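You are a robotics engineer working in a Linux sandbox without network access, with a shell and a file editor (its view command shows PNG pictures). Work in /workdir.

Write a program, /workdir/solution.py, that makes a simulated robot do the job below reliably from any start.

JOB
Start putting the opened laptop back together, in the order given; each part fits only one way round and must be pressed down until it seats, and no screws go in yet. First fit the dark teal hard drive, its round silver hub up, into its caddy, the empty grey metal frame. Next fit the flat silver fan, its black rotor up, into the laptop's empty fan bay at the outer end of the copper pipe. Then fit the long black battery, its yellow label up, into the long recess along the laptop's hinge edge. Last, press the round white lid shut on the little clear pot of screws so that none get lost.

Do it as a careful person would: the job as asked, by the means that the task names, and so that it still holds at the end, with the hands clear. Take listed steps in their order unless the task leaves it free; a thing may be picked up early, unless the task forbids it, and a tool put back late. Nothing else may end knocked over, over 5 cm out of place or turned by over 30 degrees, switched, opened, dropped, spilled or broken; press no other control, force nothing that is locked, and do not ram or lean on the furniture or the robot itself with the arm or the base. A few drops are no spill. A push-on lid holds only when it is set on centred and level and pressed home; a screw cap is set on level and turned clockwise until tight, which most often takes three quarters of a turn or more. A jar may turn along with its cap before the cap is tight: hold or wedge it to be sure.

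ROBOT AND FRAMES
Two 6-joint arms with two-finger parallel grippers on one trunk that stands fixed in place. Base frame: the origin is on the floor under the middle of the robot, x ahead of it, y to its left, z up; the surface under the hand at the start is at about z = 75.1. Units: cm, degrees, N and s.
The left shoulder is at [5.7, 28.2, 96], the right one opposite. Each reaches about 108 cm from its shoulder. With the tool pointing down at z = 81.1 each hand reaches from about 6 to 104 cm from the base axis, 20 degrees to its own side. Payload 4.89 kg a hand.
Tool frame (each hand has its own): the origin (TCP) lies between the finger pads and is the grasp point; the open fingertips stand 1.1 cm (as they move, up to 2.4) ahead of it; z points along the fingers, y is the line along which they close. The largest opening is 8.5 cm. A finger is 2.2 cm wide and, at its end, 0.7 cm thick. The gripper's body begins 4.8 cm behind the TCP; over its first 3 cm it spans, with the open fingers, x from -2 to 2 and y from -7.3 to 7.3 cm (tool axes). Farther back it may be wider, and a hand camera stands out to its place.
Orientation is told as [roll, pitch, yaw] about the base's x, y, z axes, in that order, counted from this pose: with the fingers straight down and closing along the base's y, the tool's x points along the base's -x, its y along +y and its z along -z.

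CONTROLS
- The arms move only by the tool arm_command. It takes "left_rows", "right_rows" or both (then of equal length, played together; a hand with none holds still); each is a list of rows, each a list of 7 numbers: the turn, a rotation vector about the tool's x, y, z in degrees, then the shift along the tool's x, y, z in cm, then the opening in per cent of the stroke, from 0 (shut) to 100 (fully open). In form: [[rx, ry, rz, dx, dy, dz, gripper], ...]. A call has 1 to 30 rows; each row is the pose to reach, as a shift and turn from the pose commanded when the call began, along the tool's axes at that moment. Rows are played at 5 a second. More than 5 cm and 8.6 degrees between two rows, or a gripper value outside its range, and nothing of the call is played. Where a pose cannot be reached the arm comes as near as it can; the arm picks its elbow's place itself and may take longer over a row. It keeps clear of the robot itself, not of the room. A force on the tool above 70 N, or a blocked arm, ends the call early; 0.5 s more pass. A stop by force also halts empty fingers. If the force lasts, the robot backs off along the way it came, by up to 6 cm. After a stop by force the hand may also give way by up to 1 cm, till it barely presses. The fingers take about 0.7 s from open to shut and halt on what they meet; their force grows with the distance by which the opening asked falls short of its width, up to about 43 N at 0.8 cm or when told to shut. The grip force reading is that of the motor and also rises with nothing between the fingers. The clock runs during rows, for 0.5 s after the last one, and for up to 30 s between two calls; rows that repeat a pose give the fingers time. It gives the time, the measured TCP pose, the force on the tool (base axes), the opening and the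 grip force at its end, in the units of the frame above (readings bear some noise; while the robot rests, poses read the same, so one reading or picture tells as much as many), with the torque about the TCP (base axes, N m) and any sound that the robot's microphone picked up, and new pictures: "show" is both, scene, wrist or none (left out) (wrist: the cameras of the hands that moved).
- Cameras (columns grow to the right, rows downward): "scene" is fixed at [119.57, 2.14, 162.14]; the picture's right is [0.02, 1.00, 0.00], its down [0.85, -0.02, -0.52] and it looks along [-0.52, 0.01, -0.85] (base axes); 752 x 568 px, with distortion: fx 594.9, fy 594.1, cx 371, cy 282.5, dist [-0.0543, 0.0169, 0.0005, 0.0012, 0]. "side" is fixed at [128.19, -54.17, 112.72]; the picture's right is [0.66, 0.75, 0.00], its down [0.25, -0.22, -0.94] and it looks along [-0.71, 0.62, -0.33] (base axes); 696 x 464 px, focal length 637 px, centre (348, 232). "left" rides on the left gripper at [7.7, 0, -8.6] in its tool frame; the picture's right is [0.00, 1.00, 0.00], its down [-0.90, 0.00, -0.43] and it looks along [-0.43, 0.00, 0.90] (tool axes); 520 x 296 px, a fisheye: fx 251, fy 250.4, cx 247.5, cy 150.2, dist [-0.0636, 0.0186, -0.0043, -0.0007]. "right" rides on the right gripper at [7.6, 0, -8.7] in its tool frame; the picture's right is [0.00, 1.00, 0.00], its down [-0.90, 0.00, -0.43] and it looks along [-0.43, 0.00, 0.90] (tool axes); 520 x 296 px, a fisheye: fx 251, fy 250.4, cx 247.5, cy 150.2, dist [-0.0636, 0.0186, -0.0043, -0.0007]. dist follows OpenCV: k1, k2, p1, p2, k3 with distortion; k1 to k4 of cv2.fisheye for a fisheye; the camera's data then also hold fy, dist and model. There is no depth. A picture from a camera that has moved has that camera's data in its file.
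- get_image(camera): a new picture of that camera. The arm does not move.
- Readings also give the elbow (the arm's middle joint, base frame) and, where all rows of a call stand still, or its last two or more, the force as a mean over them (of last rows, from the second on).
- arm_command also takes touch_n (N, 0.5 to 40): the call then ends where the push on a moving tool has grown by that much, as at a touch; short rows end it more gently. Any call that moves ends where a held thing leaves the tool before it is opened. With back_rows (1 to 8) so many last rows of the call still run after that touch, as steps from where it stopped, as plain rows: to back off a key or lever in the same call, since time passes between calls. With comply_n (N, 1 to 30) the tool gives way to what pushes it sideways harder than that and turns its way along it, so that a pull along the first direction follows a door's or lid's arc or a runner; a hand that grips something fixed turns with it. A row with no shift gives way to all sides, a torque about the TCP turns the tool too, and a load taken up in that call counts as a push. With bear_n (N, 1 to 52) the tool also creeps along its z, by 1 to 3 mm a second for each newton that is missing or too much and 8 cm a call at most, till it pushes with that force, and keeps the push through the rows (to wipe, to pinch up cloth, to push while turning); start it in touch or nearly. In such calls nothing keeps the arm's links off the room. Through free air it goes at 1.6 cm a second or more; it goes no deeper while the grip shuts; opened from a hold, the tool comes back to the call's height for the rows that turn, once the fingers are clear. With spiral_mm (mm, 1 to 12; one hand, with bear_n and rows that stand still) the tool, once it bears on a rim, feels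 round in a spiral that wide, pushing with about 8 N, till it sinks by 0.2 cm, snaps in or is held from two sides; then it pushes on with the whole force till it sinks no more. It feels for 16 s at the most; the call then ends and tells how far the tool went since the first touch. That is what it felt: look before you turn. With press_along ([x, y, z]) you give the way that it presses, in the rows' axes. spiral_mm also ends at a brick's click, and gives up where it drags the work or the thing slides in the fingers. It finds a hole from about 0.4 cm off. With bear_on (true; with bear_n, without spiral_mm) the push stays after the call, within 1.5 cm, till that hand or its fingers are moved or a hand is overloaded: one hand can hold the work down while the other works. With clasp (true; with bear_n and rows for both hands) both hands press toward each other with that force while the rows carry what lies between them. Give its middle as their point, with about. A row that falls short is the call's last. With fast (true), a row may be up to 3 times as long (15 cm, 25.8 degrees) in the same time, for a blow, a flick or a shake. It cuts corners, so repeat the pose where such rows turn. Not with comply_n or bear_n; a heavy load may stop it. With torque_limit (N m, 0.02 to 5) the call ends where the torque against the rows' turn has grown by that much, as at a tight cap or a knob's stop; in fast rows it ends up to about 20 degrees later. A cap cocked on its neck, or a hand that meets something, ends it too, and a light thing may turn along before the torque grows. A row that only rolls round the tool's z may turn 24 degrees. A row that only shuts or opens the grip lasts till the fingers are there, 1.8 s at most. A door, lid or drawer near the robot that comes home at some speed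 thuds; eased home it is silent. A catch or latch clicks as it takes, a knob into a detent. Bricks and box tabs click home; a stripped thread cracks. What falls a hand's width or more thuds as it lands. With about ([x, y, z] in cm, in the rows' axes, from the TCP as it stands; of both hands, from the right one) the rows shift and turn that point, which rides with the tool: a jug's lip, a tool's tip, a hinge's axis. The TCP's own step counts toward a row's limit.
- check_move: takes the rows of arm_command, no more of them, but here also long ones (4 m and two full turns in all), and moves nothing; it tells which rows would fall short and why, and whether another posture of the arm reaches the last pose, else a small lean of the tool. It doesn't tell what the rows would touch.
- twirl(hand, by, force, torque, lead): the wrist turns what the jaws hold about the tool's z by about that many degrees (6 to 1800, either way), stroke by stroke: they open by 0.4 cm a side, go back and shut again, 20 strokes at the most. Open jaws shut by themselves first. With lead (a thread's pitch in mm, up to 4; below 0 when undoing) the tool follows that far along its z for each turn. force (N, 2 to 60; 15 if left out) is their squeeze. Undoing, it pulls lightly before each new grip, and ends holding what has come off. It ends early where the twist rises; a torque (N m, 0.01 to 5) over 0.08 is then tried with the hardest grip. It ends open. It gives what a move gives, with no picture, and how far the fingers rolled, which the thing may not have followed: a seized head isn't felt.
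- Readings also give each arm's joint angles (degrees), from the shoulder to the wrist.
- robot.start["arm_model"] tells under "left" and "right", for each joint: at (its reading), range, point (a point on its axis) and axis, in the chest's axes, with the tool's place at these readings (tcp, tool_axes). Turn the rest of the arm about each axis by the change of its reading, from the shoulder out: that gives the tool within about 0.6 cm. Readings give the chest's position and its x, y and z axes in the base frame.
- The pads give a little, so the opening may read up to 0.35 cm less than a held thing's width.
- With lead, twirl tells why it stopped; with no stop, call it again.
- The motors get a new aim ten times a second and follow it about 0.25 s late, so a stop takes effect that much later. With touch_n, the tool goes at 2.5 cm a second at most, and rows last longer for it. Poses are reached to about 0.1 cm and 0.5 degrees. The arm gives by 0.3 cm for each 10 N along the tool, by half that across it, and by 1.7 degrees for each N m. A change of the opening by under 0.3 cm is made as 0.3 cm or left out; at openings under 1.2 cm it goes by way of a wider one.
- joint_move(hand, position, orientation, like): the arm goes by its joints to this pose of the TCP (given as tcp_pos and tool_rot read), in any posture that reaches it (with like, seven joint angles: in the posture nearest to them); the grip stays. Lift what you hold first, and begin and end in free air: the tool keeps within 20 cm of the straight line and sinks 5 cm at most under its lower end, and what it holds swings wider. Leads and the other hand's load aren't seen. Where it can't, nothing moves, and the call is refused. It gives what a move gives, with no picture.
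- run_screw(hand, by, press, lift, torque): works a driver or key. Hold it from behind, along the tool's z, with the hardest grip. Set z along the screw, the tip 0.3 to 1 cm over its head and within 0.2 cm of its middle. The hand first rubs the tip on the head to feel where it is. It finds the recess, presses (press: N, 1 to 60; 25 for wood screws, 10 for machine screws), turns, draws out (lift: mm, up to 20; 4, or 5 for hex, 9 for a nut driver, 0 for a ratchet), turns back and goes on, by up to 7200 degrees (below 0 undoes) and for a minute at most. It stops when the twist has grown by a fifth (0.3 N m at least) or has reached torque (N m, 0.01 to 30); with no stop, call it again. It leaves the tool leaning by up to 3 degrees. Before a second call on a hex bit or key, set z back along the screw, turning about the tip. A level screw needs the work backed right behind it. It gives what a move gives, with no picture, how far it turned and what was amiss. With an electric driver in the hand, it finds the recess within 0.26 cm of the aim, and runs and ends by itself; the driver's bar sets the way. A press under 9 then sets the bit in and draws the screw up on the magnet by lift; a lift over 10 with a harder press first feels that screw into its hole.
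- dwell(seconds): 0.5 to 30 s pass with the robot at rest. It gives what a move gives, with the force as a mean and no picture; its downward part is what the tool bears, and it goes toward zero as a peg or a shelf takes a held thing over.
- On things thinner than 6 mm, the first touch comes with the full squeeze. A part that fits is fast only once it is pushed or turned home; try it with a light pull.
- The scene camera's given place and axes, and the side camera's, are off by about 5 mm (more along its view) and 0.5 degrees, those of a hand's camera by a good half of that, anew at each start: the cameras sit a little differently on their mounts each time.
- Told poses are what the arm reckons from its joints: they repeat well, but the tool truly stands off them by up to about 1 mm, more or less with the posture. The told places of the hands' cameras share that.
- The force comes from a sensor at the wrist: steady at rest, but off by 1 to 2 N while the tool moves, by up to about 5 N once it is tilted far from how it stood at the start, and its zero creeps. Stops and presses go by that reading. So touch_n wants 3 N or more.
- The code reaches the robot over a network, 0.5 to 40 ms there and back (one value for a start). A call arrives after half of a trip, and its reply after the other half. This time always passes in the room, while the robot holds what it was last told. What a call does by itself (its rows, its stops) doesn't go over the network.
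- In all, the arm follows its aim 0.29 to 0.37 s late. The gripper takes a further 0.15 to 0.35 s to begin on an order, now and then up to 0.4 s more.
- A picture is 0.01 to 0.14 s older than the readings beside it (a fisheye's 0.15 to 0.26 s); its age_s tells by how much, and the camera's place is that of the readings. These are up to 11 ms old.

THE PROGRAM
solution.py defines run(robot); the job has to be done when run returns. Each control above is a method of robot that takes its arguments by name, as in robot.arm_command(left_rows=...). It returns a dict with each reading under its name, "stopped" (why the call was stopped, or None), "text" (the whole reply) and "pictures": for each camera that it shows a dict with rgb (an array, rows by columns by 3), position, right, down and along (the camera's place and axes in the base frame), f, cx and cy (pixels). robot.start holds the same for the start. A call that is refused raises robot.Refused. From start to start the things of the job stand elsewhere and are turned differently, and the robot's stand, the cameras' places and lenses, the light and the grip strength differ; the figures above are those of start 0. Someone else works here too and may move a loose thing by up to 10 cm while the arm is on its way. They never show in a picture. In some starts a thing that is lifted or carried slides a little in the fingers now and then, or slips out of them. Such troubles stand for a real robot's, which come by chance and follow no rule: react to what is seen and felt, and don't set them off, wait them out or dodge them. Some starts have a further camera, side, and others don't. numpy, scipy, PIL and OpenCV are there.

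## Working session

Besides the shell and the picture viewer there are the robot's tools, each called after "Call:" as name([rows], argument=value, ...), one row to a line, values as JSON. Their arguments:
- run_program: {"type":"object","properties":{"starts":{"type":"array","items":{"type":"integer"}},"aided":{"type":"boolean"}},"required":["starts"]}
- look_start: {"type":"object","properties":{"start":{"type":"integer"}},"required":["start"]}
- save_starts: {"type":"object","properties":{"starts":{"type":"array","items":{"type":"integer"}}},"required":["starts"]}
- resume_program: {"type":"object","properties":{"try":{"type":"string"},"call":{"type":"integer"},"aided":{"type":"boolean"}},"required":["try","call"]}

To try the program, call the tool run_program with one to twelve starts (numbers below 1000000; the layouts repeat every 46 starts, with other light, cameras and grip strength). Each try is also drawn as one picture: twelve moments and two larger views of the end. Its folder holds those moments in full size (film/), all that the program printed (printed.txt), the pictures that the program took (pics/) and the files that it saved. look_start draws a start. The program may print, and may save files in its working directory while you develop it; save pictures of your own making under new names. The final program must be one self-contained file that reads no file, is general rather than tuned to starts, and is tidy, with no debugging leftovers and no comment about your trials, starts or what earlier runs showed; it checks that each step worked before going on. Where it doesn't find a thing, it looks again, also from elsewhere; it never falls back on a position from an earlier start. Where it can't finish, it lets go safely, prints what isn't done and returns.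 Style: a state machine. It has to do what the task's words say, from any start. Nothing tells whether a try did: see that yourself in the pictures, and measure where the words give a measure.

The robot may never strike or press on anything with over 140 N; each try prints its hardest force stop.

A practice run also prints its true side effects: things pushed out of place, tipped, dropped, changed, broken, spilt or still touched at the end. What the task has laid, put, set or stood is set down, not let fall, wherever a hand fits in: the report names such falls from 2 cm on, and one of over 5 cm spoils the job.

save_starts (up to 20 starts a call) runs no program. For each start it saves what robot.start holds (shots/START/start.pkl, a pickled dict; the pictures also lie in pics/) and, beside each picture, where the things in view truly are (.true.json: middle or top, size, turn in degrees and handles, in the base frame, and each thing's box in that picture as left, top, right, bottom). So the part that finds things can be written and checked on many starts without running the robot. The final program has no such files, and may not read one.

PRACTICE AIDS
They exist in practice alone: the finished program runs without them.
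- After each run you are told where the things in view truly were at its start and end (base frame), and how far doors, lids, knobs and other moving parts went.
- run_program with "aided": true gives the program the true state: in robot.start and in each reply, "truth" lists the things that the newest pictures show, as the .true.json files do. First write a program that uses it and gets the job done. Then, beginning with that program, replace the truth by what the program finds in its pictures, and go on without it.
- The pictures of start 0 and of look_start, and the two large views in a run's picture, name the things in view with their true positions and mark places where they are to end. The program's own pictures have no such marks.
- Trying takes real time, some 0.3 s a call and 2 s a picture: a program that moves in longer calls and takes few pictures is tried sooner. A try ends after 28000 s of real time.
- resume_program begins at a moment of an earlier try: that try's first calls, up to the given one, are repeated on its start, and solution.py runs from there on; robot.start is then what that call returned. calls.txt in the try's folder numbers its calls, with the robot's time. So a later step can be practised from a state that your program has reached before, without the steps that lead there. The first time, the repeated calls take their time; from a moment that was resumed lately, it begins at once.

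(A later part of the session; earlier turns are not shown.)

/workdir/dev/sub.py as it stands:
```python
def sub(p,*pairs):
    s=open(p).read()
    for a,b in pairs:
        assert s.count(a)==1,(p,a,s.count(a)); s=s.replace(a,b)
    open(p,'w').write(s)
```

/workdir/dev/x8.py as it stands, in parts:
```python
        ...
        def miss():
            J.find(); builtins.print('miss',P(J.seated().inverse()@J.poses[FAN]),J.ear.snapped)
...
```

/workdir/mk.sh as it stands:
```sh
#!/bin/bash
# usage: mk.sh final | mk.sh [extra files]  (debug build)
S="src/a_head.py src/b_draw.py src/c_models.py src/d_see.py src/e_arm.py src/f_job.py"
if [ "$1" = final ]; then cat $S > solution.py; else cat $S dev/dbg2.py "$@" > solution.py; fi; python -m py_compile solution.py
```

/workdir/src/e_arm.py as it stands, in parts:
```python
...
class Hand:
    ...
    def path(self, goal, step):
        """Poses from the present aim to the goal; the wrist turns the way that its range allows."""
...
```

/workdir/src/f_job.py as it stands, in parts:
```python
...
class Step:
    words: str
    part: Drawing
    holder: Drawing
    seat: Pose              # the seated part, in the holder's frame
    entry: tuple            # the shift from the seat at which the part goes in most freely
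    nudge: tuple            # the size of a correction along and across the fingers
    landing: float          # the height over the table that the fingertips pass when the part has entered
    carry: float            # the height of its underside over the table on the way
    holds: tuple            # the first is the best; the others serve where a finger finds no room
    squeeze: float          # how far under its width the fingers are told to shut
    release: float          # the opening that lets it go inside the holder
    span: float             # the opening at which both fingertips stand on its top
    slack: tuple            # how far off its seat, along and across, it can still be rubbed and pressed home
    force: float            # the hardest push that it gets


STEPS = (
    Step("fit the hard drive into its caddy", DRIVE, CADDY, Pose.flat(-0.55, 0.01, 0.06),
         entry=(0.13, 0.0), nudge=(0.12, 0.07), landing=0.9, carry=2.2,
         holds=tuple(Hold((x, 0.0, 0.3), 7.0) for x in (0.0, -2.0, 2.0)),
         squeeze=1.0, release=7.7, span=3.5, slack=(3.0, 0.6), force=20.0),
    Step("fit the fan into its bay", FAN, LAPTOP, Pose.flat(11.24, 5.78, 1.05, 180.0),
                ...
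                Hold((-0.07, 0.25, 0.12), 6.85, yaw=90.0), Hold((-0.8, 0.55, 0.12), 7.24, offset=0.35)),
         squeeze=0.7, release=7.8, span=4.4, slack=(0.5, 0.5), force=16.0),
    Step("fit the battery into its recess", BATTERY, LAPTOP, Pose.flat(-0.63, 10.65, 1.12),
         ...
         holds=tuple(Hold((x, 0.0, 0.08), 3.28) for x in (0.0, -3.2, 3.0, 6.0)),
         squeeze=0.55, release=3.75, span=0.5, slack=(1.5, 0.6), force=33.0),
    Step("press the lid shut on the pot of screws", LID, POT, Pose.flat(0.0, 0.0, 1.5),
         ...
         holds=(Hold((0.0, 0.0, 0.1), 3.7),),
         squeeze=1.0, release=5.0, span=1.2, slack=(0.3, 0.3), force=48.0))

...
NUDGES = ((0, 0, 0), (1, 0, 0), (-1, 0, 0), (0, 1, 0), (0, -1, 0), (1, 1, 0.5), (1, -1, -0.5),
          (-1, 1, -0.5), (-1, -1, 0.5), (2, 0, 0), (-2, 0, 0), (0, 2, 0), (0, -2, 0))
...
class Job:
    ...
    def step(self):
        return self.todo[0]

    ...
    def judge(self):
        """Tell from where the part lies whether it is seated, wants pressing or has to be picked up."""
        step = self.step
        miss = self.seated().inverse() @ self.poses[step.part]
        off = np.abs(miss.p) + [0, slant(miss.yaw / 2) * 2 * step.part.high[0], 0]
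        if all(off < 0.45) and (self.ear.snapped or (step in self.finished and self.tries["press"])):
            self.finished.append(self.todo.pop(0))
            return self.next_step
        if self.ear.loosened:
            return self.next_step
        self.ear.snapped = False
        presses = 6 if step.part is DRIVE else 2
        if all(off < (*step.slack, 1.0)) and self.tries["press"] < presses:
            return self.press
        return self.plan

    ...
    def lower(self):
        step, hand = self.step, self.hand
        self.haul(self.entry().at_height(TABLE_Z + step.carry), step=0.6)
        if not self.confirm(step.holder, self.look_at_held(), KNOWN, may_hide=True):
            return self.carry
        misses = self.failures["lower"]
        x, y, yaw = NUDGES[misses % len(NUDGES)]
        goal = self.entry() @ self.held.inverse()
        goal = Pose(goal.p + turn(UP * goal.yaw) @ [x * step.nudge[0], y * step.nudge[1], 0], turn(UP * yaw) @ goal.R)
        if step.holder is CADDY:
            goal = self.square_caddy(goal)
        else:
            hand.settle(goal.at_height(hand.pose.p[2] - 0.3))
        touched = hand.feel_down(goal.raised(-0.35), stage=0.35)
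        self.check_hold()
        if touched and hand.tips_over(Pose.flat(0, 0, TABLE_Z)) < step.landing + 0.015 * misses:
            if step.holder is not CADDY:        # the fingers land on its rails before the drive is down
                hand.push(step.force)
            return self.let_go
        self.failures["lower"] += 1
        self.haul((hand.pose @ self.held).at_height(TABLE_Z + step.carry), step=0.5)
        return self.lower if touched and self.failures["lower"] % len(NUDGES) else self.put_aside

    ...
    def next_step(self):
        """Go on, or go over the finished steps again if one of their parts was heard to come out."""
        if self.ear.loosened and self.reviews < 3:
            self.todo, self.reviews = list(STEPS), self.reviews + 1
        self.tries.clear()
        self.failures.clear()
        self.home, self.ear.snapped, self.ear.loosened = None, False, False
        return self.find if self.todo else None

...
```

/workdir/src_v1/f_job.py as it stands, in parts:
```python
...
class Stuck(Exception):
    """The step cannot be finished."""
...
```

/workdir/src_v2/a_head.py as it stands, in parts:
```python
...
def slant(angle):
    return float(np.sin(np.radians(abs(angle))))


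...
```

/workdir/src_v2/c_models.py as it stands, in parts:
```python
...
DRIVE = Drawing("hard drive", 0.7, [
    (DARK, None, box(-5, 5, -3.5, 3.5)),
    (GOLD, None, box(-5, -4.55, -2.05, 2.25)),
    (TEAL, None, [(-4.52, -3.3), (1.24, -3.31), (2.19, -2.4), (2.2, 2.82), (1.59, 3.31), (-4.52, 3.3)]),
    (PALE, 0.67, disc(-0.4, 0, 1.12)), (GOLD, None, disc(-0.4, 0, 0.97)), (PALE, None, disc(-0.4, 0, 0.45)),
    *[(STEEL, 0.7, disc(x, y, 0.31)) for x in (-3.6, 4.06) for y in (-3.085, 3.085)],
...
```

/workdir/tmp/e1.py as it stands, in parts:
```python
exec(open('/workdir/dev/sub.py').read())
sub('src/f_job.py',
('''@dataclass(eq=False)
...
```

```bash
cd /workdir && cp -r src src_v3 && python - <<'E'
import sys; sys.path.insert(0,'dev')
from sub import sub
sub('src/f_job.py',
("    slack: tuple            # how far off its seat, along and across, it can still be rubbed and pressed home",
 "    slack: tuple            # how far off its seat (along, across, up) it can still be rubbed and pressed home"),
("slack=(3.0, 0.6)","slack=(3.0, 0.6, 1.0)"),
("slack=(0.5, 0.5)","slack=(0.5, 0.5, 1.0)"),
("slack=(1.5, 0.6)","slack=(1.5, 0.6, 1.0)"),
("slack=(0.3, 0.3)","slack=(0.3, 0.3, 0.35)"),
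("""        off = np.abs(miss.p) + [0, slant(miss.yaw / 2) * 2 * step.part.high[0], 0]
        if all(off < 0.45) and (self.ear.snapped or (step in self.finished and self.tries["press"])):
            self.finished.append(self.todo.pop(0))
            return self.next_step
""","""        in_place = all(np.abs(miss.p) < 0.45) and abs(miss.yaw) < 6.0
        if in_place and (self.ear.snapped or (step in self.finished and self.tries["press"])):
            self.finished.append(self.todo.pop(0))
            return self.next_step
"""),
("""        presses = 6 if step.part is DRIVE else 2
        if all(off < (*step.slack, 1.0)) and self.tries["press"] < presses:
""","""        off = np.abs(miss.p) + [0, slant(miss.yaw / 2) * 2 * step.part.high[0], 0]
        if all(off < step.slack) and self.tries["press"] < (6 if step.part is DRIVE else 2):
"""),
("""        if self.ear.loosened and self.reviews < 3:
            self.todo, self.reviews = list(STEPS), self.reviews + 1
""","""        if self.ear.loosened:
            self.todo, self.reviews = list(STEPS), self.reviews + 1
            if self.reviews > 5:
                raise Stuck("the parts keep coming out of their seats")
"""),
("< step.landing + 0.015 * misses:","< step.landing:"),
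("""        misses = self.failures["lower"]
        x, y, yaw = NUDGES[misses % len(NUDGES)]
""","""        x, y, yaw = NUDGES[self.failures["lower"] % len(NUDGES)]
"""),
)
E
grep -n "JUDGE" runs/034_start48/trace.txt | sed -n 1,400p | awk '/battery/' | tail -12
```

```text
2601:t6059 c4155 JUDGE battery [left] miss (0.01 -0.03 -0.01 | 1.73 t0.9) snapped False
2612:t6086 c4173 JUDGE battery [left] miss (0.00 -0.03 -0.01 | 1.74 t0.9) snapped True
2616:t6090 c4176 JUDGE battery [left] miss (0.01 -0.04 -0.03 | 1.72 t0.9) snapped False
2624:t6112 c4191 JUDGE battery [left] miss (0.00 -0.03 -0.01 | 1.73 t0.9) snapped False
2632:t6134 c4206 JUDGE battery [left] miss (0.01 -0.03 -0.02 | 1.74 t0.9) snapped False
2641:t6152 c4217 JUDGE battery [left] miss (0.01 -0.03 -0.02 | 1.74 t0.9) snapped False
2660:t6198 c4250 JUDGE battery [left] miss (-0.20 3.24 -1.12 | -2.00 t0.0) snapped False
2664:t6219 c4262 JUDGE battery [left] miss (-0.18 3.23 -1.12 | -2.18 t0.0) snapped False
2673:t6253 c4283 JUDGE battery [left] miss (-0.18 3.25 -1.12 | -2.30 t0.0) snapped False
2682:t6287 c4304 JUDGE battery [left] miss (-0.28 3.21 -1.12 | -1.87 t0.0) snapped False
2691:t6321 c4325 JUDGE battery [left] miss (-0.18 3.19 -1.12 | -2.47 t0.0) snapped False
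2700:t6355 c4346 JUDGE battery [left] miss (-0.16 3.26 -1.12 | -2.15 t0.0) snapped False
```

```bash
cd /workdir && sed -n 2641,2760p runs/034_start48/trace.txt | cut -c1-200
```

```text
t6152 c4217 JUDGE battery [left] miss (0.01 -0.03 -0.02 | 1.74 t0.9) snapped False
t6152 c4217 PLAN battery [left] 
t6152 c4217 PICK battery [left] left hold 1 180 0 spare 11.6 11.2 aside None
     v762 battery (38.24 17.85 76.20 | 89.28 t0.9) fit 0.96 shown 0.78 moved 0.04 
     feel True off goal (-0.03 0.03 0.40 | -0.38 t0.3) tip 1.09 F [-0.7  0.3 -0.6] w 4.39
     v763 battery (38.27 17.86 76.20 | 89.28 t0.9) fit 0.96 shown 0.75 moved 0.03 
     v764 HELD (-3.24 0.06 -2.42 | -179.99 t0.3) [1.0, 1.0, 1.0, 0.89]
t6173 c4231 CARRY battery [left] held (-3.24 0.06 -2.42 | -179.99 t0.3) w 3.36
     v765 HELD (-3.22 0.10 -2.70 | 179.86 t1.3) [0.85, 1.0, 1.0, 0.9]
     v766 HELD (-3.20 0.04 -2.90 | -179.49 t2.8) [0.88, 1.0, 1.0, 0.9]
     v766 laptop (48.84 18.04 75.10 | 87.49 t0.0) fit 0.14 shown 0.12 moved 0.05 
t6174 c4234 PUT_ASIDE battery [left] held (-3.20 0.04 -2.90 | -179.49 t2.8) w 3.31
      >> t6176 heard: pop STOP stopped in row 4 (left hand): the held thing left the tool; the commanded pose is now the measured o
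t6177 c4236 LET_GO battery [left] held (-3.20 0.04 -2.90 | -179.49 t2.8) w 2.69 miss (-0.06 -0.00 1.76 | 2.02 t0.3)
t6180 c4238 FIND battery [left] 
     v767 REC battery (36.87 17.95 75.10 | 84.27 t0.0) fit 1.00 shown 1.00 [0.4, 1.0, 1.0, 0.05, 0.05, 1.0, 1.0, 0.06]
     v767 laptop (48.91 18.13 75.10 | 87.71 t0.0) fit 0.11 shown 0.45 moved 0.10 
     v768 laptop (49.08 17.94 75.10 | 89.69 t0.0) fit 0.09 shown 1.47 moved 0.21 [ 0.46 -0.12  0.94 -0.08  0.14 -0.05]
     v768 laptop (50.79 17.88 75.10 | 86.27 t0.0) fit 0.89 shown 1.41 moved 0.69 [ 0.11  0.01 -0.16 -0.37 -0.09 -0.29]
t6198 c4250 JUDGE battery [left] miss (-0.20 3.24 -1.12 | -2.00 t0.0) snapped False
t6198 c4250 FIND battery [left] 
     v771 REC battery (36.89 17.96 75.10 | 84.13 t0.0) fit 1.00 shown 1.00 [1.0, 1.0, 1.0, 1.0, 0.3, 0.3, 0.98, 1.0, 0.03]
     v772 laptop (50.79 17.87 75.10 | 86.31 t0.0) fit 0.90 shown 1.41 moved 0.01 [ 0.1   0.05 -0.16 -0.24 -0.1  -0.3 ]
t6219 c4262 JUDGE battery [left] miss (-0.18 3.23 -1.12 | -2.18 t0.0) snapped False
t6219 c4262 PLAN battery [left] 
t6219 c4262 PICK battery [left] left hold 0 180 0 spare 7.8 10.8 aside None
     v775 battery (36.86 17.91 75.10 | 84.10 t0.0) fit 1.00 shown 0.91 moved 0.06 
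     feel True off goal (0.03 0.05 1.49 | -0.30 t0.2) tip 1.06 F [-1.   0.7 -1. ] w 4.39
t6230 c4268 LET_GO battery [left] held None w 4.39
t6233 c4270 FIND battery [left] 
     v776 REC battery (36.86 17.94 75.10 | 84.13 t0.0) fit 1.00 shown 1.00 [1.0, 1.0, 1.0, 1.0, 0.31, 0.32, 1.0, 1.0, 0.04]
     v777 laptop (50.78 17.88 75.10 | 86.42 t0.0) fit 0.90 shown 1.41 moved 0.01 [ 0.08  0.04 -0.18 -0.24 -0.01 -0.37]
t6253 c4283 JUDGE battery [left] miss (-0.18 3.25 -1.12 | -2.30 t0.0) snapped False
t6253 c4283 PLAN battery [left] 
t6253 c4283 PICK battery [left] left hold 1 180 0 spare 9.7 12.6 aside None
     v780 battery (36.91 17.93 75.10 | 84.23 t0.0) fit 1.00 shown 0.78 moved 0.04 
     feel True off goal (0.03 -0.05 1.49 | -0.03 t0.3) tip 1.07 F [-2.   0.8  1. ] w 4.44
t6263 c4289 LET_GO battery [left] held None w 4.44
t6267 c4291 FIND battery [left] 
     v781 REC battery (36.88 17.95 75.10 | 84.21 t0.0) fit 1.00 shown 1.00 [1.0, 1.0, 1.0, 1.0, 0.04, 0.04, 0.99, 1.0, 0.03]
     v782 laptop (50.77 17.91 75.10 | 86.08 t0.0) fit 0.88 shown 1.40 moved 0.03 [ 0.16  0.06 -0.15 -0.26 -0.21 -0.11]
t6287 c4304 JUDGE battery [left] miss (-0.28 3.21 -1.12 | -1.87 t0.0) snapped False
t6287 c4304 PLAN battery [left] 
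t6287 c4304 PICK battery [left] left hold 2 180 0 spare 6.3 9.3 aside None
     v785 battery (36.88 17.93 75.10 | 83.85 t0.0) fit 0.96 shown 0.73 moved 0.02 
     feel True off goal (0.02 -0.05 1.49 | 0.25 t0.1) tip 1.07 F [-0.6  1.  -1.5] w 4.44
t6298 c4310 LET_GO battery [left] held None w 4.44
t6301 c4312 FIND battery [left] 
     v786 REC battery (36.92 17.95 75.10 | 83.88 t0.0) fit 1.00 shown 1.00 [1.0, 1.0, 1.0, 1.0, 0.29, 0.3, 0.99, 1.0, 0.06]
     v787 laptop (50.78 17.88 75.10 | 86.35 t0.0) fit 0.90 shown 1.42 moved 0.03 [ 0.11  0.03 -0.16 -0.25 -0.08 -0.36]
t6321 c4325 JUDGE battery [left] miss (-0.18 3.19 -1.12 | -2.47 t0.0) snapped False
t6321 c4325 PLAN battery [left] 
t6321 c4325 PICK battery [left] left hold 3 180 0 spare 5.0 8.0 aside None
     v790 battery (36.89 17.94 75.10 | 84.19 t0.0) fit 1.00 shown 0.56 moved 0.04 
     feel True off goal (0.04 -0.01 1.50 | 0.01 t0.1) tip 1.07 F [-0.7  0.6  0.1] w 4.39
t6332 c4331 LET_GO battery [left] held None w 4.39
t6335 c4333 FIND battery [left] 
     v791 REC battery (36.85 17.99 75.10 | 84.19 t0.0) fit 1.00 shown 1.00 [1.0, 1.0, 1.0, 1.0, 0.04, 0.04, 0.99, 1.0]
     v792 laptop (50.78 17.89 75.10 | 86.34 t0.0) fit 0.89 shown 1.40 moved 0.01 [ 0.1   0.04 -0.16 -0.26 -0.04 -0.32]
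t6355 c4346 JUDGE battery [left] miss (-0.16 3.26 -1.12 | -2.15 t0.0) snapped False
t6355 c4346 PLAN battery [left] 
t6355 c4346 SLIDE battery [left] 
     v795 battery (36.88 17.93 75.10 | 84.13 t0.0) fit 0.94 shown 0.65 moved 0.06 
     feel True off goal (0.02 0.03 0.47 | -0.09 t0.1) tip 0.97 F [-1.4  0.4  0.3] w 8.0
      >> t6369 heard: thud
t6369 c4353 FIND battery [left] 
     v796 REC battery None [0.07, 0.05]
     v798 REC battery None [0.02, 0.03]
     v799 REC battery None [0.04, 0.04]
     v800 REC battery None [0.17, 0.15, 0.14, 0.16, 0.2, 0.28]
     v802 REC battery None [0.16, 0.17, 0.15, 0.16]
     v804 REC battery None [0.07, 0.08, 0.07]
     v805 REC battery None [0.01, 0.02]
     v806 REC battery None [0.16, 0.16, 0.16, 0.16, 0.17, 0.18, 0.21]
     v810 REC battery None [0.01, 0.02]
     v811 REC battery None [0.04, 0.05]
     v812 REC battery None [0.17, 0.17, 0.15, 0.15, 0.22, 0.22]
     v814 REC battery None [0.15, 0.16, 0.17, 0.16]
     v816 REC battery None [0.06, 0.08, 0.14]
     v817 REC battery None [0.01, 0.01]
     v818 REC battery None [0.2, 0.17, 0.18, 0.16, 0.21, 0.19, 0.19]
t6550 c4438 FIND lid [left] 
     v821 REC lid (56.96 -12.97 75.10 | 0.00 t0.0) fit 1.00 shown 0.62 [1.0, 1.0, 0.45, 0.5, 0.6, 0.49, 0.61, 0.43, 0.25, 0.31, 0.2, 0.24, 0.21, 0.15, 0.12, 0.15, 0.19, 0.17, 0.09, 0.42, 0.44, 0.36, 0
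     v822 REC pot (60.30 -3.91 75.10 | 0.00 t0.0) fit 0.99 shown 1.00 [0.09, 0.99, 0.28]
t6560 c4444 JUDGE lid [left] miss (-3.34 -9.06 -1.50 | 0.00 t0.0) snapped False
t6560 c4444 PLAN lid [left] 
t6560 c4444 PICK lid [left] left hold 0 240 0 spare 16.4 20.1 aside None
     v823 lid (56.98 -12.99 75.10 | 0.00 t0.0) fit 0.89 shown 0.58 moved 0.03 
     feel True off goal (-0.02 -0.00 0.44 | -0.20 t0.2) tip 0.04 F [-0.8  0.4 -0.7] w 4.81
     v824 lid (57.01 -12.99 75.10 | 0.00 t0.0) fit 0.85 shown 0.60 moved 0.03 
     v825 HELD (-0.09 0.02 -2.31 | 119.70 t0.2) [0.85, 0.85, 0.85, 0.0]
DROP drop (-0.13 -0.06 1.30 | 0.12 t0.0)
t6579 c4457 LET_GO lid [left] held (-0.09 0.02 -2.31 | 119.70 t0.2) w 3.68 miss (-0.26 -0.05 1.29 | 0.00 t0.1)
t6582 c4459 FIND lid [left] 
     v826 REC lid (59.89 -4.00 76.82 | 0.00 t2.3) fit 0.98 shown 0.70 [0.98, 0.3, 0.36, 0.19, 0.21, 0.23, 0.3, 0.22, 0.17, 0.2, 0.15, 0.8, 0.48, 0.14, 0.23, 0.14, 0.24, 0.26, 0.43, 0.43, 0.53, 0.09, 0
t6586 c4462 JUDGE lid [left] miss (-0.41 -0.09 0.22 | 0.00 t2.3) snapped False
t6586 c4462 PLAN lid [left] 
t6586 c4462 PICK lid [left] left hold 0 220 0 spare 15.2 15.1 aside None
     v827 lid (59.91 -4.01 76.82 | 0.00 t2.3) fit 0.67 shown 0.60 moved 0.02 
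     feel True off goal (-0.01 0.05 0.24 | 0.28 t0.3) tip 1.54 F [-1.   1.2 -0.2] w 4.83
     v828 lid (59.89 -4.00 76.82 | 0.00 t2.3) fit 0.61 shown 0.60 moved 0.02 
     v829 HELD (0.19 0.11 -2.35 | 140.23 t0.3) [0.56, 0.56, 0.62, 0.0]
DROP drop (1.24 -0.70 1.30 | 6.09 t0.0)
t6606 c4475 LET_GO lid [left] held (0.19 0.11 -2.35 | 140.23 t0.3) w 3.73 miss (1.15 -0.81 1.32 | -0.00 t0.3)
t6609 c4477 FIND lid [left] 
     v830 REC lid (64.47 -6.35 75.10 | 0.00 t0.0) fit 1.00 shown 0.58 [0.18, 0.26, 0.21, 0.26, 0.3, 0.27, 0.31, 0.2, 0.22, 0.2, 0.13, 0.05, 0.18, 0.19, 0.21, 0.13, 0.23, 0.21, 0.3, 0.3, 1.0, 1.0, 0.4,
     v831 REC lid (64.47 -6.35 75.10 | 0.00 t0.0) fit 1.00 shown 0.66 [1.0, 1.0, 0.19, 0.14, 0.23, 0.21, 0.23, 0.26, 0.37, 0.0, 0.0, 0.0, 0.2, 0.3, 0.16, 0.19, 0.24, 0.26, 0.11, 0.19, 1.0, 1.0, 0.7, 0
     v832 REC pot (60.20 -3.85 75.10 | 0.00 t0.0) fit 0.96 shown 1.00 [0.96, 0.96, 0.93]
t6619 c4486 JUDGE lid [left] miss (4.27 -2.50 -1.50 | 0.00 t0.0) snapped False
t6619 c4486 PLAN lid [left] 
t6619 c4486 PICK lid [left] left hold 0 300 0 spare 15.5 20.2 aside None
     v833 lid (64.49 -6.38 75.10 | 0.00 t0.0) fit 1.00 shown 0.60 moved 0.04 
     feel True off goal (0.02 -0.01 0.42 | 0.00 t0.2) tip 0.02 F [-1.4  0.5 -0.5] w 4.83
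     v834 lid (64.50 -6.38 75.10 | 0.00 t0.0) fit 1.00 shown 0.60 moved 0.00 
     v835 HELD (-0.03 0.02 -2.35 | 60.00 t0.3) [0.91, 0.91, 0.91, 0.0]
DROP drop (-0.83 0.41 1.30 | -2.51 t0.0)
t6634 c4497 LET_GO lid [left] held (-0.03 0.02 -2.35 | 60.00 t0.3) w 3.63 miss (-0.80 0.38 1.35 | -0.00 t0.3)
t6637 c4499 FIND lid [left] 
     v836 REC lid (59.43 -3.42 77.09 | 0.00 t1.4) fit 0.91 shown 0.69 [0.89, 0.36, 0.33, 0.24, 0.23, 0.2, 0.27, 0.26, 0.23, 0.61, 0.61, 0.05, 0.19, 0.14, 0.21, 0.21, 0.26, 0.43, 0.42, 0.05, 0.05, 0.8,
t6640 c4502 JUDGE lid [left] miss (-0.77 0.44 0.49 | 0.00 t1.4) snapped False
```

```bash
cd /workdir && ./mk.sh && du -sh runs && df -h . | tail -1
```

```text
4.4G	runs
/dev/vda        252G  6.0G   76G   8% /
```

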